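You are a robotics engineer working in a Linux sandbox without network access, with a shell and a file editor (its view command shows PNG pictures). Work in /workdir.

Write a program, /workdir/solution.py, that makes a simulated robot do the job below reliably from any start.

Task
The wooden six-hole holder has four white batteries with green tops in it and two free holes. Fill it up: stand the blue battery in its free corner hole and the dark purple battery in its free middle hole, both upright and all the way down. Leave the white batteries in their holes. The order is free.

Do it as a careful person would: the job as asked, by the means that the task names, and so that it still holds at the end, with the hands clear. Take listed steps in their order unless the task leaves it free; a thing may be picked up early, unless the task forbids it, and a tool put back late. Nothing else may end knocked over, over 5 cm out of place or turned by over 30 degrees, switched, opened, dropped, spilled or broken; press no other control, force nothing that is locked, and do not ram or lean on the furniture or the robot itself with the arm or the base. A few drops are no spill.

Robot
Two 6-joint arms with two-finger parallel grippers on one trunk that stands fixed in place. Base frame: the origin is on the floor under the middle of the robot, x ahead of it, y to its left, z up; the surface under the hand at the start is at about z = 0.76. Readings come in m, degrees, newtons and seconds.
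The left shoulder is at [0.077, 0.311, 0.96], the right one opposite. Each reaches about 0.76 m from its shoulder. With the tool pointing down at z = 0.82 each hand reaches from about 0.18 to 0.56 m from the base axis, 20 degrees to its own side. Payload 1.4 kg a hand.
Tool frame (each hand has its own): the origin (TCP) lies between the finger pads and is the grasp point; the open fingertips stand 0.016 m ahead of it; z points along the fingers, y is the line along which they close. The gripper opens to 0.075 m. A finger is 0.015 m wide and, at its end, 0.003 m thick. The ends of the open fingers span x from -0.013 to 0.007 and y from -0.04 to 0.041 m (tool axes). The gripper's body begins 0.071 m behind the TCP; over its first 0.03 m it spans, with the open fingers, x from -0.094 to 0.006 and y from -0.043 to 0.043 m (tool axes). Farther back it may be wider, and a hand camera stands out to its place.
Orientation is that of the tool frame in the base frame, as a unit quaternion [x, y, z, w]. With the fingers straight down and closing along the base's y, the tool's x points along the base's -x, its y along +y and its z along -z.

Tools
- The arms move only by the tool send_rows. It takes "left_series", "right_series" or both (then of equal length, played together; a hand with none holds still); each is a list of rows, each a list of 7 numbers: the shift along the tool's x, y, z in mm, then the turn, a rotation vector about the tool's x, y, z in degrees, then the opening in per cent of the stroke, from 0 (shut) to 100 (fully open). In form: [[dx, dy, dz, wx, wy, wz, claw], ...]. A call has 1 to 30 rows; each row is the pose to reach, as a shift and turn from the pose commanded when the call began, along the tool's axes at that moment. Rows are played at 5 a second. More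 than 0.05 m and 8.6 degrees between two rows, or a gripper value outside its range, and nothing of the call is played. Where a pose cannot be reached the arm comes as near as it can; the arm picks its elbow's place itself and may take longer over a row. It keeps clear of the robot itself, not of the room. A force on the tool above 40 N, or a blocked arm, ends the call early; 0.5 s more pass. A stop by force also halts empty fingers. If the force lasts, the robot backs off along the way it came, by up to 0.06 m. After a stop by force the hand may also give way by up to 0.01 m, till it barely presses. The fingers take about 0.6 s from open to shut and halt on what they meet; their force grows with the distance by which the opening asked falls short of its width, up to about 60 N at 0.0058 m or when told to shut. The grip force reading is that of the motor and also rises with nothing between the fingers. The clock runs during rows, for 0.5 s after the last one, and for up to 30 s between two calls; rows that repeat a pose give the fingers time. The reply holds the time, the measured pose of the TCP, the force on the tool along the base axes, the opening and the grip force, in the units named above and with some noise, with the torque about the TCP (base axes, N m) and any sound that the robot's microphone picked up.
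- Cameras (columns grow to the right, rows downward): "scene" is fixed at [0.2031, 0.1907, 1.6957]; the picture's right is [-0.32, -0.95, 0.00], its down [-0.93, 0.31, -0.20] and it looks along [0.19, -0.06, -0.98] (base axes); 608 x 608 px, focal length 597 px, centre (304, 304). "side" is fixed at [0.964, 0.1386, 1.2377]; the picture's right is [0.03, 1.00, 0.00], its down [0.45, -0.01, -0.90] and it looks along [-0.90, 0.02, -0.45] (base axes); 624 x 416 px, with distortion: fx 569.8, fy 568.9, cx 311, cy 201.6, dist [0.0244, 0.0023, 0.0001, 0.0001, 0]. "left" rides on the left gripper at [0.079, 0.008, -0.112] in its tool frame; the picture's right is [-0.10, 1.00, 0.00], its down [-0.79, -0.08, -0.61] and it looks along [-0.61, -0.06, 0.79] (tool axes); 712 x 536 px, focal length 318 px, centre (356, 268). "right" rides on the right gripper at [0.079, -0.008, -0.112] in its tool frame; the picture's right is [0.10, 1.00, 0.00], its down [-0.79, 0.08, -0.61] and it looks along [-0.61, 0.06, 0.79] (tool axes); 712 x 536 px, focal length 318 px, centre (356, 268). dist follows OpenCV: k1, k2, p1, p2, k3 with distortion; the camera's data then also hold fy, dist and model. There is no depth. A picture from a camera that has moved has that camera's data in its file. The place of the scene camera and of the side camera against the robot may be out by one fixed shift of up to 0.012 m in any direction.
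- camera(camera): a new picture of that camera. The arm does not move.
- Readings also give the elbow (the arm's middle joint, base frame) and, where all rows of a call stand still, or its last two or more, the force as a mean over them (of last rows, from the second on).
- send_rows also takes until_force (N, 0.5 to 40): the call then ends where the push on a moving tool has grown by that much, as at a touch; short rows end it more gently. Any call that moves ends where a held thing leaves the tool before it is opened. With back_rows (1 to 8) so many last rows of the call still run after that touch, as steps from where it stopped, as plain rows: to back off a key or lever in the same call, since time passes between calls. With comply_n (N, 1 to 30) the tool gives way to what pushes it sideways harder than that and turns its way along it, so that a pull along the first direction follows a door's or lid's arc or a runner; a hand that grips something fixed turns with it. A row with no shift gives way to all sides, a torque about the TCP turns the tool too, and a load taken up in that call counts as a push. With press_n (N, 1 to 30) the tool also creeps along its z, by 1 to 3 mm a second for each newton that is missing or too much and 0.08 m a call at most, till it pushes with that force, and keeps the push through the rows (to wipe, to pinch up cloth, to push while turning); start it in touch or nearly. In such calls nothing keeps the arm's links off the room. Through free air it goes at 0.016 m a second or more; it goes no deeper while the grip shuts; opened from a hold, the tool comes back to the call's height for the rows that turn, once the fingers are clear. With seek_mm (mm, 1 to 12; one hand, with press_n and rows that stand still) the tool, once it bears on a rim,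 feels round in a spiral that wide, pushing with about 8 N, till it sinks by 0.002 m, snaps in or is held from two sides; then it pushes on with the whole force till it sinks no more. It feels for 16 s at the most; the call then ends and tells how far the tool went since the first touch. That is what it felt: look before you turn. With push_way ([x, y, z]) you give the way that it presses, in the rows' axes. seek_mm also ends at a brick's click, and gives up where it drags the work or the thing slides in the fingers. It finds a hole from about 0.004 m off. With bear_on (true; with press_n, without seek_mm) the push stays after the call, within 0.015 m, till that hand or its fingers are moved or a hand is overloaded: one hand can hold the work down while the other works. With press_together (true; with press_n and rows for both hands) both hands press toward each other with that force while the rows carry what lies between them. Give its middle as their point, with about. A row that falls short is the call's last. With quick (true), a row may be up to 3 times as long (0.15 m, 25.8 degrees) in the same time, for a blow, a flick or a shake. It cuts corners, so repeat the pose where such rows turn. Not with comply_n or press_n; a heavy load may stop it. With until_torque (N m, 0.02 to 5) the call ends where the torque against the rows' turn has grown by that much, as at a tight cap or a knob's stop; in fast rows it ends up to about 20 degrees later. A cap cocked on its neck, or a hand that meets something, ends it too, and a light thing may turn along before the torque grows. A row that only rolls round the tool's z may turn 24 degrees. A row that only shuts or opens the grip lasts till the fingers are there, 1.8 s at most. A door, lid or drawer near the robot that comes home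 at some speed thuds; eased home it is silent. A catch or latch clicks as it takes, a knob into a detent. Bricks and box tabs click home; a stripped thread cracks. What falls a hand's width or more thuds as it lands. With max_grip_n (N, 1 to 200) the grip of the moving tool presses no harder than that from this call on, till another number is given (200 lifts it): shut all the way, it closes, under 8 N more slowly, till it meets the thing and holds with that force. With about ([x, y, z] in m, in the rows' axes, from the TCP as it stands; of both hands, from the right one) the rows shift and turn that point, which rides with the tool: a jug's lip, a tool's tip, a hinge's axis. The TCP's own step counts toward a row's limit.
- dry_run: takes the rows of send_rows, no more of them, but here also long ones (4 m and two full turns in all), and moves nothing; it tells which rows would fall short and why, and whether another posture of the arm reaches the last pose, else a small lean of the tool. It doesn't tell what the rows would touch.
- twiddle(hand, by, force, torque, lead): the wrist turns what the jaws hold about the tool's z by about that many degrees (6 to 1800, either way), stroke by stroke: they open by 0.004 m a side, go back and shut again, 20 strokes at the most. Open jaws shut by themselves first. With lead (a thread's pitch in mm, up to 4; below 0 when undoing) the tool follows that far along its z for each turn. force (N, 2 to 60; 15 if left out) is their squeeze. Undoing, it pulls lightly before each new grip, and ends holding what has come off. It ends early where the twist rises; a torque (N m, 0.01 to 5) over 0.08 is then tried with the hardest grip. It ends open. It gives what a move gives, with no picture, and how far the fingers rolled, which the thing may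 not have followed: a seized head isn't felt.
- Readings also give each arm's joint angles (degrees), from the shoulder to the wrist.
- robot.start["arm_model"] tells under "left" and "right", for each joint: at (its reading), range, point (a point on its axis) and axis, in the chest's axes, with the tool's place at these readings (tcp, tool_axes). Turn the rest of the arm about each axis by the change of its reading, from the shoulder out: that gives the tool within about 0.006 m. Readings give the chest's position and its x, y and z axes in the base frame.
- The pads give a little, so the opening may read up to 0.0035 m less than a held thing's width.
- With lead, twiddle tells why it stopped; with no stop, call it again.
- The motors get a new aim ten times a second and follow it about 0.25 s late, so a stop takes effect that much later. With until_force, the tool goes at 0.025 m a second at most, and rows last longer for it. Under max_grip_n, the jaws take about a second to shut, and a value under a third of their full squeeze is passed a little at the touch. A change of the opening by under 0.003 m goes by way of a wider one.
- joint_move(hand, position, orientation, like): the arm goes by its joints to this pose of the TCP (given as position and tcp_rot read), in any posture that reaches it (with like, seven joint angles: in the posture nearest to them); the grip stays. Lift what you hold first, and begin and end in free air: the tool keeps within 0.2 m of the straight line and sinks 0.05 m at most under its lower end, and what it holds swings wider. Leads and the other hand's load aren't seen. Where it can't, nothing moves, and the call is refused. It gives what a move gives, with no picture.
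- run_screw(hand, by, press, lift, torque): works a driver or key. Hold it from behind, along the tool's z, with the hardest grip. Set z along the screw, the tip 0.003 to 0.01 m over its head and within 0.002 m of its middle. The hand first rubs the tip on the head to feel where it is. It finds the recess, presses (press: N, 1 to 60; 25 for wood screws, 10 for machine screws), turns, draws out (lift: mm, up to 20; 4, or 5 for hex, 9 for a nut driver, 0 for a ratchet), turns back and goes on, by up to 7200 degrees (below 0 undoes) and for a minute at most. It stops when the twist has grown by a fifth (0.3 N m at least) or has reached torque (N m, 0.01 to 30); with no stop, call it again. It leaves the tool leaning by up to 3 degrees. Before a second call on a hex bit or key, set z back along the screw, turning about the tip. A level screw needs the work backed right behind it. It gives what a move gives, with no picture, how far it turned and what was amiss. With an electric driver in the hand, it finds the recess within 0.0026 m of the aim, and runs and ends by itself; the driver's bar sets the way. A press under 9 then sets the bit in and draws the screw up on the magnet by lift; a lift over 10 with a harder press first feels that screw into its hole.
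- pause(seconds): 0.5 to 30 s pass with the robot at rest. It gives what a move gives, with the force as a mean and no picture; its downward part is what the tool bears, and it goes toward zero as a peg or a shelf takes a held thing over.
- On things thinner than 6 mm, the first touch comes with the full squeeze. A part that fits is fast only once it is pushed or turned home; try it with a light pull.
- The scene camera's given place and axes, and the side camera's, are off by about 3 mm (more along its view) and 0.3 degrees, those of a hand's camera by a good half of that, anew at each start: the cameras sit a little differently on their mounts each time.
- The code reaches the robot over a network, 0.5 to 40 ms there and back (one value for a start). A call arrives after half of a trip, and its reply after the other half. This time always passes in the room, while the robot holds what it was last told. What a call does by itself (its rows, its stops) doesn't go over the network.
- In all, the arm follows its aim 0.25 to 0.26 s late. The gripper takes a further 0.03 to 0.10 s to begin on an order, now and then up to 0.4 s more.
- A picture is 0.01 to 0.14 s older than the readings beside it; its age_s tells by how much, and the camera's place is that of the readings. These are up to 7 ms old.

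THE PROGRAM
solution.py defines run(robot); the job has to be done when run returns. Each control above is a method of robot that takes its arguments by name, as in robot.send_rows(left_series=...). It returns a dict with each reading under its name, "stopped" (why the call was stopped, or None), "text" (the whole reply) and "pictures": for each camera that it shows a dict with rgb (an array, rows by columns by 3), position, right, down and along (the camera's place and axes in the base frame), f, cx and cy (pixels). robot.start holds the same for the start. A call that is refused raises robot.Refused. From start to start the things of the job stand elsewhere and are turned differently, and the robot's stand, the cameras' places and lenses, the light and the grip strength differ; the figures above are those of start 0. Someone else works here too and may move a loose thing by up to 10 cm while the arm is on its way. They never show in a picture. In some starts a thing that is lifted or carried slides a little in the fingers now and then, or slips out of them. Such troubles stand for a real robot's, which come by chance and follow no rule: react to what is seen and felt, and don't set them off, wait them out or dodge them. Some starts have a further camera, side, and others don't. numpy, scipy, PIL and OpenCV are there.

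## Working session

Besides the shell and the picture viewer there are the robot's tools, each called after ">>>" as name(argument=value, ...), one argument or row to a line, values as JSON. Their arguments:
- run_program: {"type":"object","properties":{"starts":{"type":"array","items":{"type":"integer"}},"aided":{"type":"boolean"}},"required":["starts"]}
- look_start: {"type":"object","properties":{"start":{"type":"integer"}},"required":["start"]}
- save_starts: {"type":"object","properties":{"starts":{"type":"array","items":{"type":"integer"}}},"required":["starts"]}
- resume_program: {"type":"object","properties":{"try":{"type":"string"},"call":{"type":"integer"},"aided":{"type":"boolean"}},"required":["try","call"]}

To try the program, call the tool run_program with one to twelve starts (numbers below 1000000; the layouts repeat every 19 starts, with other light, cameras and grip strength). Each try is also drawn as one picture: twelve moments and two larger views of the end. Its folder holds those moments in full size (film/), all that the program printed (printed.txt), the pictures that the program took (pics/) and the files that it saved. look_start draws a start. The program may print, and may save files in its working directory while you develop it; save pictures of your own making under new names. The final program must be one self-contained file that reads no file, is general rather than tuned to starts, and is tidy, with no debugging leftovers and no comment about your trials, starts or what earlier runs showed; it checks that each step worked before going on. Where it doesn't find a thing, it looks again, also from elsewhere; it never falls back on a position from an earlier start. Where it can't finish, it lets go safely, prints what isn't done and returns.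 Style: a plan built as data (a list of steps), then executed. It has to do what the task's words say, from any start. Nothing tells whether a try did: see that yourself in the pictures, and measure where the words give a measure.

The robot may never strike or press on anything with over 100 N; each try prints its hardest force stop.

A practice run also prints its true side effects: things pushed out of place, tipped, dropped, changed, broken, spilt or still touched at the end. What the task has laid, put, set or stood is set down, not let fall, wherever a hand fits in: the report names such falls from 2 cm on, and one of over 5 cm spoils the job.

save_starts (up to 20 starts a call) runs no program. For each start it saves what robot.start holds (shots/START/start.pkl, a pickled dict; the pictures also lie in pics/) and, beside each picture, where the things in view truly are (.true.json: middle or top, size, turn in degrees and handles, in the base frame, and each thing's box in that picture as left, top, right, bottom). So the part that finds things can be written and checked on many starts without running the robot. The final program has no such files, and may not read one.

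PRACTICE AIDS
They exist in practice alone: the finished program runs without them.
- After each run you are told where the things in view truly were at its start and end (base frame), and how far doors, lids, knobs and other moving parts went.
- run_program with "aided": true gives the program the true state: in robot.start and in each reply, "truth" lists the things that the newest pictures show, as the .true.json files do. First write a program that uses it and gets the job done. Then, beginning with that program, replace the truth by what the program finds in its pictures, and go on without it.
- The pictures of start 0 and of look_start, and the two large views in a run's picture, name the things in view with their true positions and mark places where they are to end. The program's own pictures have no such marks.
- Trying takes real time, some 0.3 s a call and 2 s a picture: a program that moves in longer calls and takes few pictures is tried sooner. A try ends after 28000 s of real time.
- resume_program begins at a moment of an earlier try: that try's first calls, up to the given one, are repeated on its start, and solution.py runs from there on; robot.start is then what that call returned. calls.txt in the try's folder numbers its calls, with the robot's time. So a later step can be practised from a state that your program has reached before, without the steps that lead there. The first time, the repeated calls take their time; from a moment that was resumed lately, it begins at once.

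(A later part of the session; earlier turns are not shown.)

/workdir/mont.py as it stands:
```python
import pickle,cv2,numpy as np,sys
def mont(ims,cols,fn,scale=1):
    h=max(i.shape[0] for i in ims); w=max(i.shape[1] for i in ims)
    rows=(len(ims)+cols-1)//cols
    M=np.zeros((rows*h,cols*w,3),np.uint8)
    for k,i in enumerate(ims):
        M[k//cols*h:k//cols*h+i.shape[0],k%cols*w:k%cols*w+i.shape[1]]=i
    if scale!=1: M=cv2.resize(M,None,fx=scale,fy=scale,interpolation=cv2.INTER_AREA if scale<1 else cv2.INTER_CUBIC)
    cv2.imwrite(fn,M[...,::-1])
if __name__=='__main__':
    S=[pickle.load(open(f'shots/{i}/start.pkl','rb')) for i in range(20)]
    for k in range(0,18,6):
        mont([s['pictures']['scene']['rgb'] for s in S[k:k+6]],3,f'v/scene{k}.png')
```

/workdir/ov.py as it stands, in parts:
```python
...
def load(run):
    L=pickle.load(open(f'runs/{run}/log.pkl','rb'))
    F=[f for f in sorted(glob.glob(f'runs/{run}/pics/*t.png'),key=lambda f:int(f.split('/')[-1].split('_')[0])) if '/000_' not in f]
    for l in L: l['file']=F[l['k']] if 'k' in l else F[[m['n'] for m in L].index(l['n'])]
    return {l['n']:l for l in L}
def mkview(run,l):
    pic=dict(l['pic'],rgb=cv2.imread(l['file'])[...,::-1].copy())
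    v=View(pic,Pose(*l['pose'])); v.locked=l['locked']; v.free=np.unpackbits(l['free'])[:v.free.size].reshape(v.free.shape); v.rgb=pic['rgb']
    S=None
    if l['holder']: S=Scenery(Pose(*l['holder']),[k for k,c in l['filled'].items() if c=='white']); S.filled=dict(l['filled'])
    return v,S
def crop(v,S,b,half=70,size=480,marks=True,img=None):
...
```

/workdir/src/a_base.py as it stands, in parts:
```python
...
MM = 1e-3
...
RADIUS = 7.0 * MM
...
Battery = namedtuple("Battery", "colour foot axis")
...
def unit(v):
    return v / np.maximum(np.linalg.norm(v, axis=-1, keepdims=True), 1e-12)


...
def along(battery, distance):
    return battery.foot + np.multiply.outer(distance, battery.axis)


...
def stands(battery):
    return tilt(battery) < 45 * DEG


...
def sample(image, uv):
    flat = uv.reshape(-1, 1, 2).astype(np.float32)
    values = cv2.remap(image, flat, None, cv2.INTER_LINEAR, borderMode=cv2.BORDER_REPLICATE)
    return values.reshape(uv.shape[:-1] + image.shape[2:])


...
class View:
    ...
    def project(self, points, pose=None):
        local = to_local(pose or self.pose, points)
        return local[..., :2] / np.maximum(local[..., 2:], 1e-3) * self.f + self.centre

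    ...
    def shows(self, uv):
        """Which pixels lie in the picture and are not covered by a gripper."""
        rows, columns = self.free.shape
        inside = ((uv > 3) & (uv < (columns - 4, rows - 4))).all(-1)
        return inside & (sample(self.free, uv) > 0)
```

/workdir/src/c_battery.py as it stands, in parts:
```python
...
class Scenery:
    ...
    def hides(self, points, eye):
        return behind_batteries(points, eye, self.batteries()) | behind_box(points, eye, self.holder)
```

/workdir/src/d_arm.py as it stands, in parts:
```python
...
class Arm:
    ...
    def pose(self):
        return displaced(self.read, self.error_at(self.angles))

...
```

```bash
cd /workdir && cat debug.py ov.py dev.py t15.py
```

```text
# ================= debug layer (never part of the final file)
import pickle, time, traceback
np.set_printoptions(suppress=True, linewidth=200, precision=1)
_OUT=open('dbg.txt','w'); _LOG=[]; _S={'n':0,'truth':{}, 'cell':None,'t':0}
def dbg(*a): print(f"[{_S['n']} {_S['t']:.0f}s]",*a,file=_OUT); _OUT.flush()
class _Spy:
    def __init__(s,r): s._r=r; s.start=r.start; s.Refused=r.Refused; s._tr(r.start)
    def _tr(s,rep):
        for t in rep.get('truth') or []:
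            if t['name']=='zinc carbon battery': _S['truth']['blue']=t
            if t['name']=='alkaline battery': _S['truth']['purple']=t
            if t['name']=='wooden battery holder': _S['truth']['H']=t
    def __getattr__(s,n):
        def f(**k):
            rep=getattr(s._r,n)(**k); _S['n']+=1; s._tr(rep); _S['t']=rep.get('time_s',_S['t'])
            if n=='send_rows':
                h='left' if 'left_series' in k else 'right'; rows=k[h+'_series']
                dbg('   mv',h[0],len(rows),np.array(rows[-1]),{a:b for a,b in k.items() if 'series' not in a},'->',np.array(rep[h+'_position'])/MM,'F',np.array(rep[h+'_contact_force']),'w %.1f'%(rep[h+'_width']/MM),rep['stopped'] or '')
                if 'seek_mm' in k or 'press_n' in k: dbg([l for l in rep['text'].split('\n') if not l.startswith(('left_','right_','chest','time','truth'))])
            if n=='camera': _S['pic']=rep['pictures'][k['camera']]; _S['k']=_S.get('k',-1)+1
            return rep
        return f
def _true(colour):
    T=_S['truth']; c=_S['cell']
    if colour not in T or 'H' not in T or c.scenery is None: return None
    H=Pose(np.array(T['H']['centre'])+15*MM*UP,turn((T['H']['yaw']-90)*DEG*UP))
    return to_world(c.scenery.holder,to_local(H,np.array(T[colour]['centre']))),T[colour].get('tilt')
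def _bat(b):
    if b is None: return 'None'
    t=_true(b.colour)
    return f"{b.colour} foot {b.foot/MM} axis {b.axis/DEG}"+(f" ERR {(along(b,25*MM)-t[0])/MM} truetilt {t[1]}" if t else '')
def _ori(p): return f"{p.p/MM} yaw {bearing(p.R[:,0])/DEG%360:.0f} lean {np.arcsin(p.R[2,0])/DEG:.0f}"
def _wrap(owner,name,after=None,before=None):
    old=owner[name] if isinstance(owner,dict) else getattr(owner,name)
    def new(*a,**k):
        if before: before(*a,**k)
        t=time.process_time(); r=old(*a,**k); _S['cpu']=time.process_time()-t
        if after: after(r,*a,**k)
        return r
    new.__name__=name
    if isinstance(owner,dict): owner[name]=new
    else: setattr(owner,name,new)
def _b_look(c,arm): _S['cell']=c; _S['prior']=arm.pose
def _a_look(v,c,arm):
    e=arm.error_at(arm.angles)
    dbg('  look',arm.hand[0],'LOCK' if v.locked else 'free','jump',(arm.pose.p-_S['prior'].p)/MM,turn_vector(arm.pose.R@_S['prior'].R.T)/DEG,'err',e[:3]/MM,e[3:]/DEG,('foot-mouth %s'%((arm.battery().foot-c.scenery.mouth(JOB[arm.held.colour]))/MM)) if arm.held is not None else '')
    pic={k:v_ for k,v_ in _S['pic'].items() if k!='rgb'}
    _LOG.append(dict(n=_S['n'],k=_S['k'],q=arm.angles,read=tuple(arm.read),F=arm.force,truth=dict(_S['truth']),hand=arm.hand,pic=pic,pose=tuple(v.pose),prior=tuple(arm.camera_for(_S['prior'])),locked=v.locked,free=np.packbits(v.free),tools=[(tuple(a.pose),a.width) for a in c.arms],
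        holder=c.scenery and tuple(c.scenery.holder),filled=c.scenery and dict(c.scenery.filled),guess=[tuple(b) for b in list(c.loose.values())+[a.battery() for a in c.arms if a.held is not None]],fit=None))
def _a_sight(b,c,arm,*a,**k):
    dbg(' sight',_bat(b), ('held %s %s'%(arm.held.foot/MM,arm.held.axis/DEG)) if arm.held is not None else '')
    for l in _LOG[-2:]: l['fit']=b and tuple(b)
_wrap(Cell,'look',_a_look,_b_look); _wrap(Cell,'sight_loose',_a_sight); _wrap(Cell,'sight_held',_a_sight)
_wrap(Cell,'survey',lambda r,c,*a:dbg('SURVEY',c.scenery and (c.scenery.holder.p/MM,round(bearing(c.scenery.holder.R[:,0])/DEG,1),{int(k):v for k,v in c.scenery.filled.items() if v!='white'}),[_bat(b) for b in c.loose.values()]))
_wrap(Cell,'post_watcher',lambda r,c,w,route,b:dbg(' watcher',_ori(c.other(w).pose),'cam-spot',(c.other(w).camera_for(c.other(w).pose).p-middle(b))/MM,'goal',_ori(route[-1]),'cpu %.1f'%_S['cpu']))
_wrap(globals(),'choose_grip',lambda r,*a:dbg(' grip',r[0].hand,_ori(r[1]),r[2],'cpu %.1f'%_S['cpu']))
for _n in ('pick_up','stand_on_table','insert','lay_down','check_seated','put_down'):
    if _n in globals(): _wrap(globals(),_n,None,lambda c,*a,_n=_n:dbg('STEP',_n,*a))
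_wrap(Setback,'__init__',None,lambda s,*a:dbg('SETBACK',*a))
_run=run
def run(robot):
    try: _run(_Spy(robot))
    except Exception: dbg(traceback.format_exc()); print(traceback.format_exc()[-600:])
    finally: dbg('END cpu',time.process_time()); pickle.dump(_LOG,open('log.pkl','wb'))
"""overlay: python ov.py run n1 n2 ..."""
from dev import *
def load(run):
    L=pickle.load(open(f'runs/{run}/log.pkl','rb'))
    F=[f for f in sorted(glob.glob(f'runs/{run}/pics/*t.png'),key=lambda f:int(f.split('/')[-1].split('_')[0])) if '/000_' not in f]
    for l in L: l['file']=F[l['k']] if 'k' in l else F[[m['n'] for m in L].index(l['n'])]
    return {l['n']:l for l in L}
def mkview(run,l):
    pic=dict(l['pic'],rgb=cv2.imread(l['file'])[...,::-1].copy())
    v=View(pic,Pose(*l['pose'])); v.locked=l['locked']; v.free=np.unpackbits(l['free'])[:v.free.size].reshape(v.free.shape); v.rgb=pic['rgb']
    S=None
    if l['holder']: S=Scenery(Pose(*l['holder']),[k for k,c in l['filled'].items() if c=='white']); S.filled=dict(l['filled'])
    return v,S
def crop(v,S,b,half=70,size=480,marks=True,img=None):
    c=v.project(middle(b)); half=int(half*.5e-3/v.pixel_size(middle(b))); z=size/(2*half)
    M=np.array([[z,0,size/2-z*c[0]],[0,z,size/2-z*c[1]]])
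    im=cv2.warpAffine((255*(v.rgb/255.)**.7).astype(np.uint8) if img is None else img,M,(size,size),flags=cv2.INTER_CUBIC)
    T=lambda p:tuple(np.rint(M@np.r_[p,1]).astype(int))
    if marks:
        fr=cv2.warpAffine(v.free,M,(size,size)); im[cv2.morphologyEx(fr,cv2.MORPH_GRADIENT,np.ones((2,2)))>0]=(255,255,0)
        P,uv,n,parts=seen_outline(v,b,S)
        if len(P):
            off,ok=edge_offsets(v,b.colour,uv,n,parts,2.5)
            for p,o,k,nn in zip(uv,off,ok,n):
                cv2.circle(im,T(p),1,(0,255,0) if k else (255,0,0),-1)
        for p in seen_edges(v,v.pose,S.holder,S.batteries()+[b])[1]: cv2.circle(im,T(p),1,(0,200,255),-1)
    return im
if __name__=='__main__':
    run=sys.argv[1]; L=load(run); ims=[]
    full='full' in sys.argv
    for n in [a for a in sys.argv[2:] if a.isdigit()]:
        l=L[int(n)]; v,S=mkview(run,l)
        if full: im=v.rgb.copy(); im[cv2.morphologyEx(v.free,cv2.MORPH_GRADIENT,np.ones((2,2)))>0]=(255,255,0)
        else: im=crop(v,S,Battery(*(l['fit'] or l['guess'][-1])))
        cv2.putText(im,n+l['hand'][0],(5,20),0,.7,(255,255,255),2); ims.append(im)
    mont(ims,2 if full else 3,'v/m.png')
import glob,pickle,time,sys
for f in sorted(glob.glob('/workdir/src/[a-y]_*.py')): exec(compile(open(f).read(),f,'exec'))
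from mont import mont
np.set_printoptions(suppress=True,linewidth=200)
def campose(p): return Pose(np.array(p['position']),Rotation.from_matrix(np.column_stack([p['right'],p['down'],p['along']])).as_matrix())
from dev import *
import json
class Rb: pass
def mk(i):
    r=Rb(); r.start=pickle.load(open(f'shots/{i}/start.pkl','rb')); c=Cell(r)
    T={}
    for f in glob.glob(f'shots/{i}/pics/*.true.json'):
        for t in json.load(open(f))['things']: T[t['name']]=t
    if 'wooden battery holder' in T: H=np.array(T['wooden battery holder']['centre'])+15*MM*UP
    elif 'zinc carbon battery' in T: H=level(np.array(T['zinc carbon battery']['centre']))-[.087,.13,-.79]
    else: H=np.array(T['wooden battery holder front middle hole']['top'])+[-.015,0,.027]
    c.scenery=Scenery(Pose(H,np.eye(3)),(2,3,4,5))
    c.loose['blue']=Battery('blue',level(H)+[.087,.13-.025,.767],np.array([0,1.,0]))
    if 'alkaline battery' in T: c.loose['purple']=Battery('purple',np.array(T['alkaline battery']['centre'])-.025*UP,UP)
    return c
def ori(p): return f"{(p.p/MM).round()} yaw {bearing(p.R[:,0])/DEG%360:.0f} lean {np.arcsin(p.R[2,0])/DEG:.0f}"
if __name__=='__main__':
  for i in range(19):
    c=mk(i)
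    for col in ('purple','blue'):
        if col not in c.loose: continue
        b=c.loose[col]; t=time.time()
        try:
            arm,g,o=choose_grip(c,b)
            spot=c.scenery.mouth(JOB[col])-DEPTH*UP if col=='purple' else level(middle(b))+TABLE*UP
            k,p=best_pose(c,arm,placings(g,b,spot),AJAR,col)
            print(i,col,arm.hand,ori(g),round(o,3),round(arm.strain(g),2),'|',round(k,2),ori(p),round(time.time()-t,1))
        except Setback as e: print(i,col,e)
        del c.loose[col]
```

```bash
cd /workdir && sed -n 1,400p runs/011_start1/dbg.txt | cut -c1-220 | sed -n 55,125p; python ov.py 011_start1 64 65 72 73 100 101
```

```text
[44 47s]    mv r 9 [  1.8   2.5 -55.   -0.3  -0.7  -0.2  29.3] {} -> [336.6 -56.9 859.7] F [-0.5 -0.6 -1.9] w 21.8 
[44 47s] STEP pick_up blue
[44 47s]  grip left [419.4  78.3 776.3] yaw 272 lean 31 0.022 cpu 0.3
[45 50s]    mv r 8 [ -31.4 -106.1  -68.6  -18.2    3.1    8.5  100. ] {} -> [ 392.9 -155.5  928.6] F [-7.7 -0.7 -2.7] w 75.0 
[45 50s]  watcher [ 408.2 -167.9  925.2] yaw 187 lean 4 cam-spot [ -77.6 -280.6  269.9] goal [419.4  78.3 826.3] yaw 272 lean 31 cpu 0.4
[46 57s]    mv l 30 [  96.2  128.8    7.4    1.1    7.9 -141.3  100. ] {} -> [351.8  67.2 928. ] F [-3.2  1.5  0.7] w 75.0 
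[47 60s]    mv l 15 [-76.3  21.7  74.8   2.    4.1 -57.4 100. ] {} -> [411.3  86.3 837.9] F [-1.1 -0.9  3.2] w 75.0 
[48 60s]   look l LOCK jump [ 1.9 -1.4  4. ] [-0.4 -0.4 -0. ] err [10.2 -8.8 -7.2] [0.7 3.5 0.4] 
[49 60s]   look r LOCK jump [ 1.6 -0.8  1.1] [ 0.2 -0.4 -0.1] err [ 16.9 -13.2  -2.3] [-1.9 -2.5  3.8] 
[49 60s]  sight blue foot [420.2  37.1 767.5] axis [-1.8 57.3 -0.6] ERR [-0.1  0.1  0.2] truetilt 90 
[50 62s]    mv l 1 [-0.2  2.3 -1.7 -0.2  0.8  0.7 29.3] {} -> [409.2  86.9 837.7] F [-0.7 -0.8  1.2] w 21.8 
[51 64s]    mv l 4 [-16.3   1.9  25.   -0.4  -0.3  -0.4  29.3] {'until_force': 16} -> [408.3  85.9 809.6] F [-0.2  0.7  1.8] w 21.8 
[52 64s]   look l free jump [0. 0. 0.] [0. 0. 0.] err [ 9.8 -8.8 -7. ] [0.7 3.5 0.4] 
[53 64s]   look r LOCK jump [ 0.1  0.1 -0.2] [-0. -0.  0.] err [ 17.  -13.1  -2.4] [-1.9 -2.5  3.8] 
[53 64s]  sight blue foot [420.5  37.4 767. ] axis [-1.7 57.3 -0.4] ERR [ 0.3  0.3 -0.2] truetilt 90 
[54 65s]    mv l 3 [-12.    2.5  19.7  -0.1  -0.3  -0.2  29.3] {'until_force': 16} -> [407.6  86.7 786.4] F [ 0.7 -0.4  2.4] w 21.8 
[55 65s]   look l free jump [0. 0. 0.] [0. 0. 0.] err [11.4 -7.5 -6.1] [0.7 3.5 0.4] 
[56 65s]   look r LOCK jump [ 0.1 -0.   0. ] [ 0. -0.  0.] err [ 17.  -13.1  -2.4] [-1.9 -2.5  3.8] 
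[56 65s]  sight blue foot [420.5  37.5 766.9] axis [-1.4 57.3 -0.4] ERR [ 0.4  0.4 -0.3] truetilt 90 
[57 66s]    mv l 1 [-1.7 -1.2  2.4 -0.2 -0.   0.8 29.3] {'until_force': 16} -> [405.8  86.2 783.2] F [-4.7  1.6  4.1] w 21.8 
[58 67s]    mv l 1 [ 0.2 -0.6 -1.9  1.3  0.5  0.8 29.3] {} -> [407.7  85.4 784. ] F [-0.2 -0.2 -0.5] w 21.8 
[59 68s]    mv l 1 [-0.9 -0.1 -0.  -0.  -0.3 -0.  29.3] {} -> [408.3  86.7 783.9] F [-0.1  0.2  1.6] w 21.8 
[60 69s]    mv l 2 [0. 0. 0. 0. 0. 0. 0.] {} -> [407.9  86.8 783.8] F [1.1 0.  1.6] w 12.9 
[60 69s] STEP stand_on_table blue
[61 76s]    mv r 30 [ 122.1   27.7   33.3    4.     0.7 -119.1  100. ] {} -> [ 267.  -125.3  921.6] F [3.8 2.9 0.3] w 75.0 
[61 76s]  watcher [ 284.7 -139.4  922.3] yaw 305 lean -15 cam-spot [ -72.1 -209.   227.3] goal [417.9  -8.2 825.9] yaw 75 lean -58 cpu 0.7
[62 83s]    mv l 30 [ 70.1  -4.1  -1.8  12.5  17.6 115.4   0. ] {} -> [405.7  34.6 811. ] F [ 1.   0.1 -1.5] w 12.9 
[63 87s]    mv l 19 [-13.5 -33.4  14.6  11.6  -5.4  74.7   0. ] {} -> [404.   -1.6 830.1] F [ 6.8 -1.3 -1.9] w 12.9 
[64 87s]   look l LOCK jump [ 2.5  0.7 -0.5] [ 0.1 -0.2  0.6] err [15.9 -5.2 -9. ] [1.7 3.1 1.3] foot-mouth [66.  82.9 -9.9]
[65 87s]   look r LOCK jump [-0.4 -0.9 -0.3] [-0.3 -0.3 -0.1] err [ 17.3 -15.    0.4] [-1.3 -3.2  3.2] 
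[65 87s] SETBACK the blue battery has shifted in the fingers
[66 92s]    mv r 21 [-17.2  16.8 -50.9  24.3  -8.   75.  100. ] {} -> [ 247.5 -134.4  974.2] F [2.  1.7 2.1] w 75.0 
[67 92s]   look l LOCK jump [-0.3  0.2  0.4] [-0.1 -0.1  0.2] err [15.6 -5.  -8.6] [1.6 3.  1.4] foot-mouth [65.8 83.  -9.5]
[68 92s]   look r LOCK jump [-1.3  0.9 -0. ] [-0.2 -0.   0.4] err [ 15.9 -16.2   1. ] [-1.6 -3.   2.8] 
[68 92s] SURVEY (array([336.4, -70.5, 790. ]), np.float64(1.7), {1: 'purple'}) []
[68 92s] STEP stand_on_table blue
[69 95s]    mv r 7 [ -32.6 -148.9   61.   -10.5    4.4   13.8  100. ] {} -> [ 387.4 -206.   929.6] F [-6.4  0.9 -3.1] w 75.0 
[69 95s]  watcher [ 405.5 -220.6  927.9] yaw 211 lean -22 cam-spot [ -86.1 -285.5  212.6] goal [404.7 -32.6 825.9] yaw 196 lean -58 cpu 0.3
[70 101s]    mv l 30 [-11.4 -13.7  31.2 -96.1   6.6 -66.6   0. ] {} -> [380.8 -29.9 823.9] F [ 1.5 -0.8 -1. ] w 12.9 
[71 102s]    mv l 2 [ 0.5 -0.6 -1.3 -1.2 -4.2 -5.3  0. ] {} -> [380.9 -32.1 827.4] F [ 1.1 -1.5 -0.8] w 12.9 
[72 102s]   look l LOCK jump [ 2.6  1.4 -2. ] [ 0.9  0.6 -0. ] err [ 22.4   2.2 -11.9] [5.2 3.1 0.8] foot-mouth [ 60.3  75.  -15.5]
[73 102s]   look r LOCK jump [0.2 1.1 0.9] [0.4 0.  0.1] err [ 18.3 -13.5  -0.9] [-2.1 -2.2  3.1] 
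[73 102s] SETBACK the blue battery has shifted in the fingers
[74 104s]    mv r 6 [ 99.5 100.9 -55.8  10.   -4.7 -14.  100. ] {} -> [ 246.6 -192.9  973. ] F [ 4.1 -0.7  2.5] w 75.0 
[75 104s]   look l LOCK jump [-0.1 -0.  -0.1] [-0.  0. -0.] err [ 22.3   2.2 -12. ] [5.2 3.1 0.8] foot-mouth [ 60.2  75.  -15.6]
[76 104s]   look r LOCK jump [-0.4 -0.3  0.5] [ 0.  -0.1  0.2] err [ 18.3 -18.6   1.2] [-2.  -2.7  2.7] 
[76 104s] SURVEY (array([336.4, -70.5, 790. ]), np.float64(1.7), {1: 'purple'}) []
[76 104s] STEP stand_on_table blue
[77 107s]    mv r 7 [ -63.3 -120.2   80.    -9.6    5.2   13.9  100. ] {} -> [ 390.7 -216.1  927.6] F [-7.4  1.2 -2.2] w 75.0 
[77 107s]  watcher [ 409.2 -229.7  926.8] yaw 211 lean -22 cam-spot [ -94.3 -275.4  212. ] goal [417.3 -51.7 825.9] yaw 195 lean -58 cpu 0.3
[78 108s]    mv l 4 [ -4.7 -21.4   3.2   0.7  -0.9  -0.3   0. ] {} -> [392.2 -52.8 836.7] F [-0.6  0.6  1.8] w 12.9 
[79 108s]   look l free jump [0. 0. 0.] [0. 0. 0.] err [ 23.2   2.2 -12.6] [5.2 3.  0.8] foot-mouth [73.5 53.4 -6.7]
[80 108s]   look r LOCK jump [-0.1  0.1 -0.2] [-0.1  0.1  0. ] err [ 18.3 -13.5  -1.1] [-2.2 -2.1  3.2] 
[80 108s] SETBACK the blue battery has shifted in the fingers
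[81 110s]    mv r 7 [107.1  97.3 -61.4   9.7  -5.2 -13.8 100. ] {} -> [ 246.9 -211.6  973.4] F [3.3 0.5 2.5] w 75.0 
[82 110s]   look l free jump [0. 0. 0.] [0. 0. 0.] err [ 23.2   2.2 -12.6] [5.2 3.  0.8] foot-mouth [73.5 53.4 -6.7]
[83 110s]   look r LOCK jump [-0.3  0.1  0.2] [ 0.2 -0.1 -0. ] err [ 18.4 -19.1   1.2] [-2.  -2.6  2.6] 
[83 110s] SURVEY (array([336.4, -70.5, 790. ]), np.float64(1.7), {1: 'purple'}) []
[83 110s] STEP stand_on_table blue
[84 113s]    mv r 6 [ -69.4 -107.4   83.3   -9.4    5.2   14.4  100. ] {} -> [ 385.  -221.   927.1] F [-6.8  0.  -2.2] w 75.0 
[84 113s]  watcher [ 403.5 -234.8  926.1] yaw 211 lean -22 cam-spot [ -92.  -269.4  211.5] goal [408.6 -62.2 825.9] yaw 195 lean -58 cpu 0.3
[85 114s]    mv l 1 [  5.  -10.4 -10.4   0.3   0.1  -0.5   0. ] {} -> [382.4 -63.7 835.7] F [-0.6  5.2  0.6] w 12.9 
[86 114s]   look l free jump [0. 0. 0.] [0. 0. 0.] err [ 23.8   2.2 -12.3] [5.3 2.9 0.8] foot-mouth [64.3 42.4 -7.4]
[87 114s]   look r LOCK jump [ 0.1 -0.2  0.1] [-0.  -0.1 -0.1] err [ 18.6 -14.   -0.9] [-2.3 -2.1  3.1] 
[87 114s] SETBACK the blue battery has shifted in the fingers
[88 116s]    mv r 6 [107.3  81.6 -67.6   9.7  -5.7 -14.3 100. ] {} -> [ 247.8 -231.6  974.2] F [3.6 0.6 2.8] w 75.0 
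[89 116s]   look l free jump [0. 0. 0.] [0. 0. 0.] err [ 23.8   2.2 -12.3] [5.3 2.9 0.8] foot-mouth [64.3 42.4 -7.4]
[90 116s]   look r LOCK jump [-0.6 -0.2 -0.4] [ 0.1 -0.2 -0. ] err [ 18.2 -19.8   0.7] [-2.  -2.6  2.6] 
[90 116s] SURVEY (array([336.4, -70.5, 790. ]), np.float64(1.7), {1: 'purple'}) []
[90 116s] STEP stand_on_table blue
[91 118s]    mv r 6 [-77.4 -91.3  90.  -10.1   5.4  14.1 100. ] {} -> [ 384.8 -224.4  927. ] F [-6.2  1.2 -1.4] w 75.0 
```

View /workdir/v/m.png

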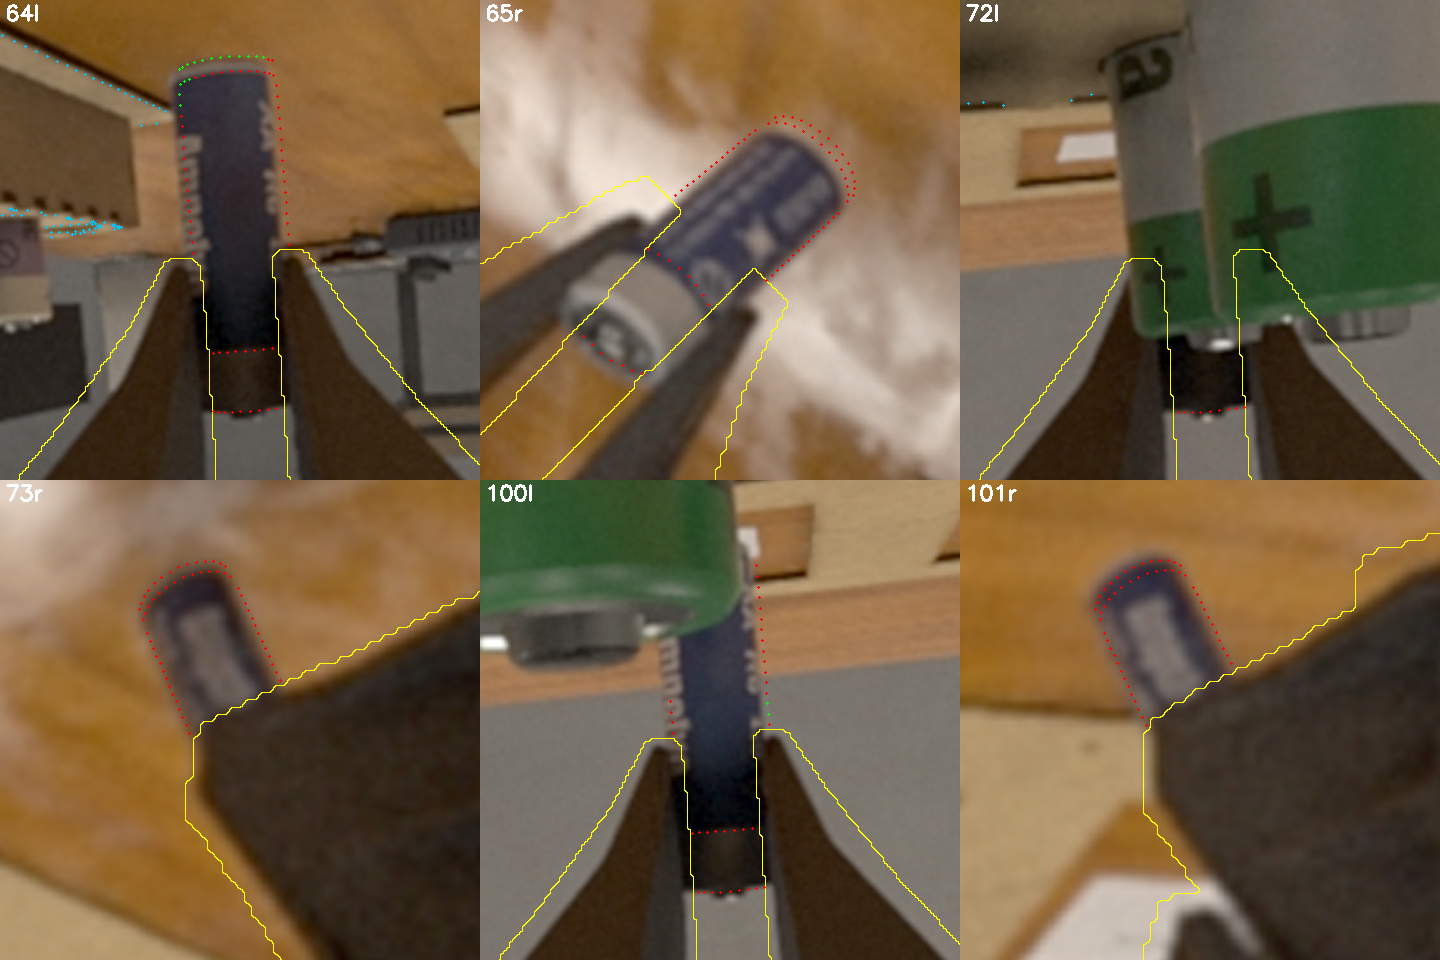

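```bash
cd /workdir && cat > t18.py <<'EOF'
from ov import *
run='011_start1'; L=load(run); ims=[]
for n in (48,49,55,64,65,73):
    l=L[n]; v,S=mkview(run,l); b=Battery(*[g for g in l['guess'] if g[0]=='blue'][-1])
    ims.append(crop(v,S,b,marks=False,size=360))
    m=np.dstack([v.maps['purple'],v.maps['pale']*.5,v.maps['blue']]); ims.append(crop(v,S,b,marks=False,size=360,img=(255*m).astype(np.uint8)))
    rgb=cv2.GaussianBlur(v.rgb.astype(np.float32),(0,0),.8)
    toward=v.pose.p-b.foot; front=unit(toward-(toward@b.axis)*b.axis)
    uv=v.project(along(b,np.array([6,12,18,24,30,36,44])*MM)+RADIUS*front)
    r,g,bb=np.moveaxis(np.log(rgb+2),2,0); red,blue=r-g,bb-g
    table=(red>.35)&(blue<-.7)&(g>3.2)
    print(n,sample(rgb,uv).round().tolist(),table.sum(),np.median(red[table]).round(2),np.median(blue[table]).round(2),np.exp(np.median(g[table])).round())
mont(ims,4,'v/m.png')
EOF
python t18.py
```

```text
48 [[98.0, 99.0, 111.0], [106.0, 106.0, 117.0], [112.0, 111.0, 121.0], [119.0, 118.0, 128.0], [109.0, 109.0, 121.0], [93.0, 94.0, 108.0], [147.0, 139.0, 130.0]] 201143 0.54 -1.24 61.0
49 [[63.0, 69.0, 88.0], [51.0, 60.0, 86.0], [54.0, 63.0, 88.0], [57.0, 66.0, 90.0], [51.0, 61.0, 87.0], [50.0, 60.0, 84.0], [149.0, 142.0, 134.0]] 162519 0.53 -1.19 64.0
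55 [[68.0, 74.0, 95.0], [95.0, 95.0, 111.0], [113.0, 111.0, 122.0], [119.0, 117.0, 125.0], [124.0, 121.0, 128.0], [102.0, 100.0, 107.0], [114.0, 107.0, 99.0]] 178907 0.53 -1.22 65.0
64 [[30.0, 26.0, 32.0], [29.0, 24.0, 28.0], [23.0, 16.0, 19.0], [20.0, 16.0, 19.0], [13.0, 12.0, 15.0], [6.0, 6.0, 8.0], [21.0, 13.0, 7.0]] 81811 0.52 -1.2 58.0
65 [[42.0, 34.0, 38.0], [32.0, 28.0, 40.0], [32.0, 29.0, 43.0], [36.0, 33.0, 44.0], [33.0, 31.0, 46.0], [49.0, 45.0, 55.0], [104.0, 89.0, 79.0]] 101065 0.53 -1.34 60.0
73 [[24.0, 18.0, 22.0], [67.0, 54.0, 48.0], [70.0, 57.0, 52.0], [68.0, 57.0, 51.0], [33.0, 22.0, 14.0], [31.0, 21.0, 13.0], [29.0, 19.0, 11.0]] 115772 0.53 -1.19 72.0
```

View /workdir/v/m.png

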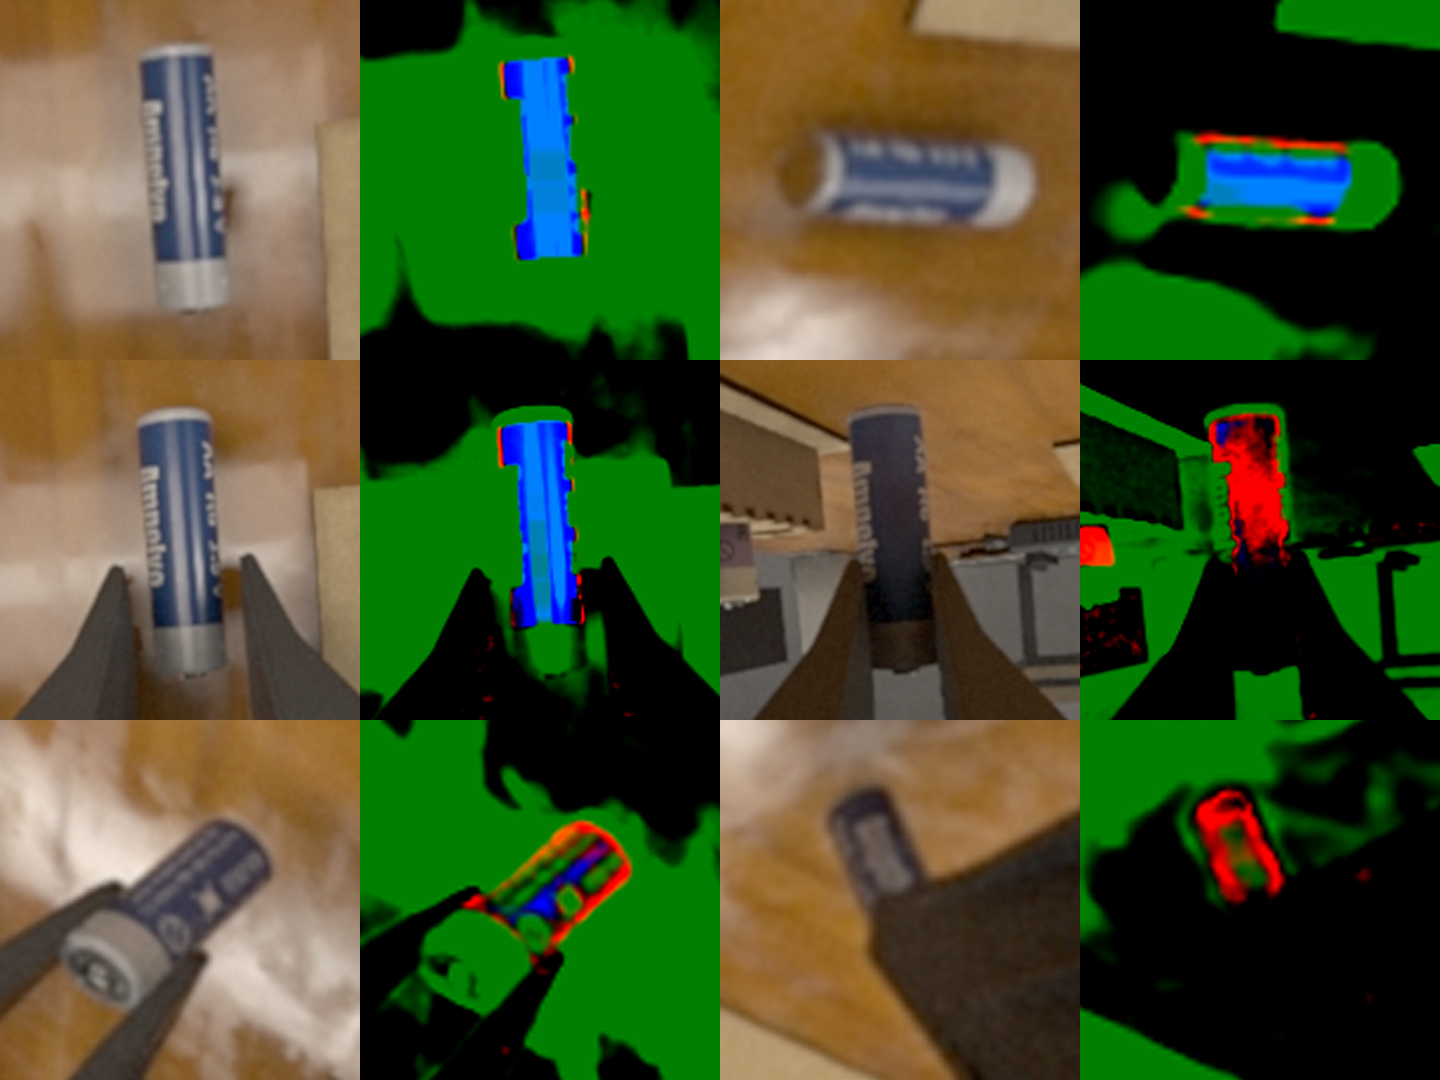

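```bash
cd /workdir && ls runs && cat > t19.py <<'EOF'
from ov import *
def chans(v):
    r,g,b=np.moveaxis(np.log(cv2.GaussianBlur(v.rgb.astype(np.float32),(0,0),.8)+2),2,0); red,blue=r-g,b-g
    table=(red>.35)&(blue<-.7)&(g>3.2)
    cast=0.7*np.clip(np.median(red[table])-.57,-.1,.1)
    return red-cast,blue+cast,np.exp(g)/np.clip(np.exp(np.median(g[table])),40,80)
def sleeve_px(v,S,b):
    toward=v.pose.p-b.foot; front=unit(toward-(toward@b.axis)*b.axis)
    ring=[np.cos(a)*front+np.sin(a)*np.cross(b.axis,front) for a in np.linspace(-.7,.7,9)]
    P=(along(b,np.linspace(5,36,20)*MM)[:,None]+RADIUS*np.array(ring)).reshape(-1,3)
    uv=v.project(P); s=v.shows(uv)&~S.hides(P,v.pose.p)
    return uv[s]
if __name__=='__main__':
  for run in sys.argv[1:]:
    L=load(run)
    for n,l in L.items():
        v,S=mkview(run,l)
        if S is None: continue
        C=chans(v)
        gs={g[0]:g for g in l['guess']}
        if l['fit']: gs[l['fit'][0]]=l['fit']
        for g in gs.values():
            b=Battery(*g); uv=sleeve_px(v,S,b)
            if len(uv)<30: continue
            red,blue,light=[sample(c.astype(np.float32),uv) for c in C]
            q=lambda x:np.percentile(x,[15,50,85]).round(2)
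            print(run,n,l['hand'][0],b.colour,'S' if stands(b) else 'L',len(uv),'mag',q(red+blue),'r-b',q(red-blue),'light',q(light))
EOF
python t19.py 011_start1 | sort -k4,5 -s
```

```text
002_start0
003_start0
004_start1
004_start13
004_start4
005_start1
006_start1
006_start4
007_start1
008_start1
009_start1
009_start4
010_start1
010_start4
011_start1
011_start1 7 r blue L 180 mag [0.13 0.16 0.19] r-b [-0.61 -0.29 -0.16] light [0.84 1.09 1.37]
011_start1 10 r blue L 180 mag [0.13 0.16 0.19] r-b [-0.64 -0.39 -0.22] light [0.8  0.99 1.19]
011_start1 13 r blue L 180 mag [0.13 0.15 0.18] r-b [-0.72 -0.49 -0.13] light [0.83 1.   1.16]
011_start1 21 r blue L 180 mag [0.11 0.16 0.19] r-b [-0.63 -0.41 -0.07] light [0.8  0.89 1.15]
011_start1 24 r blue L 180 mag [0.11 0.16 0.27] r-b [-0.32 -0.14  0.01] light [0.47 0.96 1.19]
011_start1 26 r blue L 180 mag [0.11 0.16 0.31] r-b [-0.31 -0.13  0.02] light [0.44 0.97 1.2 ]
011_start1 27 r blue L 180 mag [0.11 0.15 0.29] r-b [-0.29 -0.12  0.03] light [0.45 0.98 1.2 ]
011_start1 29 r blue L 180 mag [0.11 0.17 0.25] r-b [-0.34 -0.18 -0.02] light [0.52 0.95 1.13]
011_start1 32 r blue L 180 mag [0.11 0.16 0.29] r-b [-0.31 -0.17  0.  ] light [0.45 0.96 1.13]
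011_start1 37 r blue L 180 mag [0.12 0.16 0.3 ] r-b [-0.28 -0.14  0.01] light [0.43 0.97 1.18]
011_start1 39 r blue L 180 mag [0.09 0.16 0.22] r-b [-0.5 -0.3 -0. ] light [0.81 1.   1.28]
011_start1 41 r blue L 180 mag [0.11 0.16 0.21] r-b [-0.47 -0.24  0.  ] light [0.77 1.03 1.29]
011_start1 48 l blue L 180 mag [0.1  0.14 0.18] r-b [-0.44 -0.21 -0.06] light [0.89 1.2  1.75]
011_start1 49 r blue L 180 mag [0.15 0.17 0.2 ] r-b [-0.54 -0.31 -0.19] light [0.79 1.   1.19]
011_start1 52 l blue L 180 mag [0.04 0.14 0.19] r-b [-0.44 -0.15  0.22] light [0.76 1.23 1.68]
011_start1 53 r blue L 180 mag [0.14 0.16 0.18] r-b [-0.53 -0.3  -0.18] light [0.76 0.95 1.12]
011_start1 55 l blue L 180 mag [0.07 0.15 0.18] r-b [-0.62 -0.29 -0.01] light [0.7  1.03 1.57]
011_start1 56 r blue L 180 mag [0.12 0.15 0.18] r-b [-0.68 -0.4  -0.19] light [0.57 0.84 1.06]
011_start1 64 l blue S 174 mag [0.12 0.29 0.38] r-b [-0.09  0.05  0.22] light [0.2  0.34 0.49]
011_start1 65 r blue S 180 mag [0.16 0.22 0.34] r-b [-0.11  0.05  0.16] light [0.6  0.8  0.95]
011_start1 67 l blue S 174 mag [0.14 0.27 0.36] r-b [-0.07  0.07  0.22] light [0.21 0.35 0.51]
011_start1 68 r blue S 156 mag [0.16 0.21 0.27] r-b [0.03 0.12 0.36] light [0.54 0.64 0.73]
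011_start1 73 r blue S 122 mag [0.1  0.15 0.25] r-b [0.27 0.35 0.45] light [0.39 0.56 0.77]
011_start1 76 r blue S 66 mag [0.1  0.23 0.44] r-b [0.07 0.29 0.54] light [0.29 0.43 0.83]
011_start1 80 r blue S 98 mag [0.09 0.17 0.34] r-b [0.21 0.29 0.35] light [0.39 0.62 0.89]
011_start1 83 r blue S 85 mag [0.09 0.24 0.37] r-b [0.02 0.19 0.39] light [0.41 0.53 0.93]
011_start1 87 r blue S 105 mag [0.08 0.17 0.34] r-b [0.17 0.31 0.38] light [0.41 0.62 0.89]
011_start1 90 r blue S 81 mag [0.09 0.21 0.38] r-b [0.03 0.2  0.51] light [0.41 0.61 0.98]
011_start1 93 l blue S 134 mag [0.12 0.24 0.42] r-b [-0.64 -0.43 -0.08] light [0.1  0.3  0.36]
011_start1 94 r blue S 107 mag [0.07 0.16 0.32] r-b [0.13 0.28 0.36] light [0.42 0.61 0.9 ]
011_start1 96 l blue S 134 mag [0.12 0.24 0.38] r-b [-0.64 -0.45 -0.16] light [0.09 0.32 0.4 ]
011_start1 97 r blue S 98 mag [0.09 0.2  0.36] r-b [0.   0.19 0.29] light [0.44 0.65 1.06]
011_start1 100 l blue S 118 mag [0.13 0.22 0.31] r-b [-0.49 -0.33 -0.06] light [0.09 0.38 0.48]
011_start1 101 r blue S 109 mag [0.08 0.14 0.28] r-b [0.1  0.23 0.28] light [0.48 0.72 1.06]
011_start1 7 r purple S 180 mag [0.29 0.31 0.34] r-b [0.37 0.42 0.52] light [0.65 0.74 0.84]
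011_start1 8 l purple S 180 mag [0.31 0.33 0.36] r-b [0.3  0.33 0.46] light [0.67 0.78 0.89]
011_start1 10 r purple S 180 mag [0.32 0.34 0.37] r-b [0.33 0.38 0.46] light [0.62 0.73 0.8 ]
011_start1 11 l purple S 180 mag [0.31 0.33 0.35] r-b [0.3  0.33 0.45] light [0.66 0.78 0.89]
011_start1 13 r purple S 180 mag [0.32 0.35 0.38] r-b [0.31 0.35 0.45] light [0.62 0.7  0.79]
011_start1 14 l purple S 105 mag [0.31 0.34 0.37] r-b [0.27 0.32 0.46] light [0.54 0.69 0.77]
011_start1 21 r purple S 177 mag [0.15 0.21 0.25] r-b [0.24 0.3  0.38] light [0.68 0.79 0.84]
011_start1 22 l purple S 126 mag [0.1  0.3  0.33] r-b [0.2  0.28 0.51] light [0.52 0.79 0.88]
011_start1 24 r purple S 179 mag [0.04 0.15 0.23] r-b [0.37 0.46 0.56] light [0.41 0.55 0.64]
011_start1 26 r purple S 178 mag [0.05 0.15 0.24] r-b [0.38 0.46 0.56] light [0.37 0.51 0.61]
011_start1 27 r purple S 178 mag [0.05 0.15 0.23] r-b [0.37 0.46 0.56] light [0.39 0.53 0.62]
011_start1 29 r purple S 180 mag [0.07 0.15 0.22] r-b [0.36 0.43 0.56] light [0.56 0.66 0.73]
011_start1 30 l purple S 120 mag [0.24 0.27 0.3 ] r-b [0.26 0.29 0.35] light [0.73 0.84 0.97]
011_start1 32 r purple S 180 mag [0.08 0.14 0.19] r-b [0.37 0.46 0.55] light [0.5  0.6  0.66]
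011_start1 37 r purple S 180 mag [0.  0.1 0.2] r-b [0.38 0.53 0.6 ] light [0.41 0.52 0.6 ]
011_start1 39 r purple S 126 mag [0.12 0.17 0.22] r-b [0.33 0.4  0.47] light [0.4  0.55 0.67]
011_start1 41 r purple S 63 mag [0.12 0.21 0.27] r-b [0.33 0.41 0.57] light [0.24 0.34 0.48]
```

```bash
cd /workdir && sed -n 22,54p runs/011_start1/dbg.txt | cut -c1-200; python ov.py 011_start1 21 22 29 30 13 14
```

```text
[15 21s]    mv r 1 [-1.9  0.7  3.5  0.  -0.1 -0.4 50. ] {'until_force': 16} -> [ 399.2 -123.5  804.6] F [-4.9 -2.7  0.9] w 38.1 
[16 22s]    mv r 1 [-1.2  0.7 -3.6  0.   0.1  0.2 50. ] {} -> [ 400.5 -122.3  807.2] F [-6.4 -4.2 -0.5] w 38.1 
[17 22s]    mv r 1 [-0.8 -0.2 -0.4 -0.2 -0.1  0.1 50. ] {} -> [ 400.7 -121.9  807.2] F [-3.1 -1.8 -0.3] w 38.1 
[18 23s]    mv r 2 [0. 0. 0. 0. 0. 0. 0.] {} -> [ 400.8 -122.   807.2] F [-1.8 -0.9  0.5] w 12.8 
[18 23s] STEP insert purple
[19 26s]    mv l 5 [-74.3 -36.7  22.9  -7.8   3.5 -18.5 100. ] {} -> [200.7  16.3 934.1] F [ 1.7 -3.   1.4] w 75.0 
[19 26s]  watcher [216.8  12.8 923.4] yaw 71 lean -23 cam-spot [-120.8  198.   156. ] goal [350.4 -70.  859.5] yaw 195 lean 1 cpu 0.4
[20 28s]    mv r 7 [ 33.5  90.3 -44.3   0.2   1.2  15.1   0. ] {} -> [335.5 -55.5 859.4] F [-4.1 -3.6  0.8] w 12.8 
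[21 28s]   look r LOCK jump [ 1.7 -0.4 -0.8] [-0.4 -0.3 -0. ] err [ 16.1 -14.   -1.4] [-1.5 -2.6  3.7] foot-mouth [ 1.5  0.5 20.5]
[22 28s]   look l LOCK jump [ 5.2  0.7 -2.6] [ 0.5 -0.  -0.2] err [ 21.3  -2.8 -13.3] [4.3 1.4 0.3] 
[22 28s]  sight purple foot [351.2 -69.8 814.3] axis [-0.3 -0.1 57.3] ERR [-0.3  0.2  4.3] truetilt 0 held [ 0.2  0.1 43.7] [  0.8  -0.4 -57.3]
[23 29s]    mv r 5 [  8.8  -6.6  23.1  -8.  -18.   -1.    0. ] {} -> [327.3 -61.8 836.3] F [ 0.3 -0.4  3.2] w 12.8 
[24 29s]   look r LOCK jump [-0.5 -1.1 -0.6] [-0.3 -0.1  0.2] err [ 15.2 -15.3   0. ] [-1.8 -2.7  2.9] foot-mouth [2.2 1.6 4.9]
[25 32s]    mv r 8 [ 6.4 -3.6  3.1 -0.   1.1  0.1  0. ] {} -> [327.1 -63.4 833.9] F [0.7 0.3 2.5] w 12.8 
[26 32s]   look r LOCK jump [-0.8  1.  -0.1] [-0.  -0.1  0.1] err [ 14.4 -14.3  -0.1] [-1.8 -2.8  3.1] foot-mouth [1.3 1.2 2.4]
[27 32s]   look r LOCK jump [-0.1  0.   0. ] [-0. -0.  0.] err [ 14.4 -14.3  -0.1] [-1.8 -2.8  3.1] foot-mouth [1.3 1.2 2.5]
[28 33s]    mv r 4 [-15.    9.6 -24.8  -0.9  -2.4  -0.1   0. ] {} -> [325.5 -62.9 850.2] F [ 1.  -1.  -2.6] w 12.8 
[29 33s]   look r LOCK jump [ 0.  -0.8 -0.8] [-0.   0.1 -0. ] err [ 14.9 -15.7  -0.8] [-1.8 -2.7  3. ] foot-mouth [ 0.   0.1 17.9]
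[30 33s]   look l LOCK jump [0.  0.1 0.1] [ 0.   0.1 -0. ] err [ 21.3  -2.7 -13.2] [4.3 1.4 0.3] 
[30 33s]  sight purple foot [353.1 -69.1 806.2] axis [-15.3 -11.6  54. ] ERR [-1.  -1.  -0.3] truetilt 19 held [-1.1  0.2 46. ] [  0.6  -0.2 -57.3]
[31 34s]    mv r 2 [ 9.2 -7.5 17.9  0.3  1.3  0.   0. ] {} -> [326.2 -63.5 840.6] F [-0.6  0.1  3.6] w 12.8 
[32 34s]   look r LOCK jump [-0.2  0.5  0.6] [ 0.  -0.   0.1] err [ 14.3 -14.3   0.1] [-1.8 -2.8  3.1] foot-mouth [2.  2.1 7.6]
[33 35s]    mv r 1 [ 0.9 -1.8  2.6 -0.3 -0.5  0.1  0. ] {} -> [324.5 -64.5 834.5] F [2.6 2.4 0.5] w 12.8 
[34 36s]    mv r 1 [-4.7  1.9 -3.6 -0.1 -0.2  0.   0. ] {} -> [324.8 -65.8 835.8] F [-4.6 -1.  -1.1] w 12.8 
[35 37s]    mv r 1 [-1.7  1.7 -0.2 -0.2 -0.4 -0.1  0. ] {} -> [325.9 -64.6 836.8] F [-2.1 -2.1 -0.3] w 12.8 
[36 39s]    mv r 7 [11.2 -5.4  4.2  0.7  1.7  0.3  0. ] {} -> [324.6 -66.2 832.5] F [-4.5 -1.8  0.5] w 12.8 
[37 39s]   look r LOCK jump [ 0.3 -0.4 -0.5] [-0.  -0.1  0.1] err [ 14.4 -14.2  -0.1] [-1.8 -2.8  3.2] foot-mouth [ 0.3 -0.3 -0.8]
[38 41s]    mv r 11 [-14.4   7.   12.    8.   17.3   0.7   0. ] {} -> [335.5 -56.7 824.4] F [-4.5 -2.   1. ] w 12.8 
[39 41s]   look r LOCK jump [-1.   1.1 -1. ] [-0.2  0.   0.2] err [ 15.  -13.1  -2.3] [-1.6 -2.6  3.9] foot-mouth [ -0.4   0.2 -14. ]
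[40 43s]    mv r 4 [-0.7 -2.5 19.9 -0.1  0.1 -0.   0. ] {} -> [336.9 -56.8 811.4] F [-0.2  1.3  4.5] w 12.8 
[41 43s]   look r LOCK jump [-0.4 -0.6  0.5] [ 0.   0.2 -0.1] err [ 14.4 -13.7  -1.9] [-1.6 -2.4  3.9] foot-mouth [  0.6  -0.3 -26.5]
[42 44s]    mv r 1 [-2.6  2.3 -8.2  0.  -1.1 -0.   0. ] {} -> [336.6 -57.  811.9] F [-2.4 -1.6 -0.4] w 12.8 
[43 45s]    mv r 2 [ 0.   0.   0.   0.   0.   0.  29.3] {} -> [337.3 -56.3 812.8] F [-0.6  0.  -0.3] w 21.8 
```

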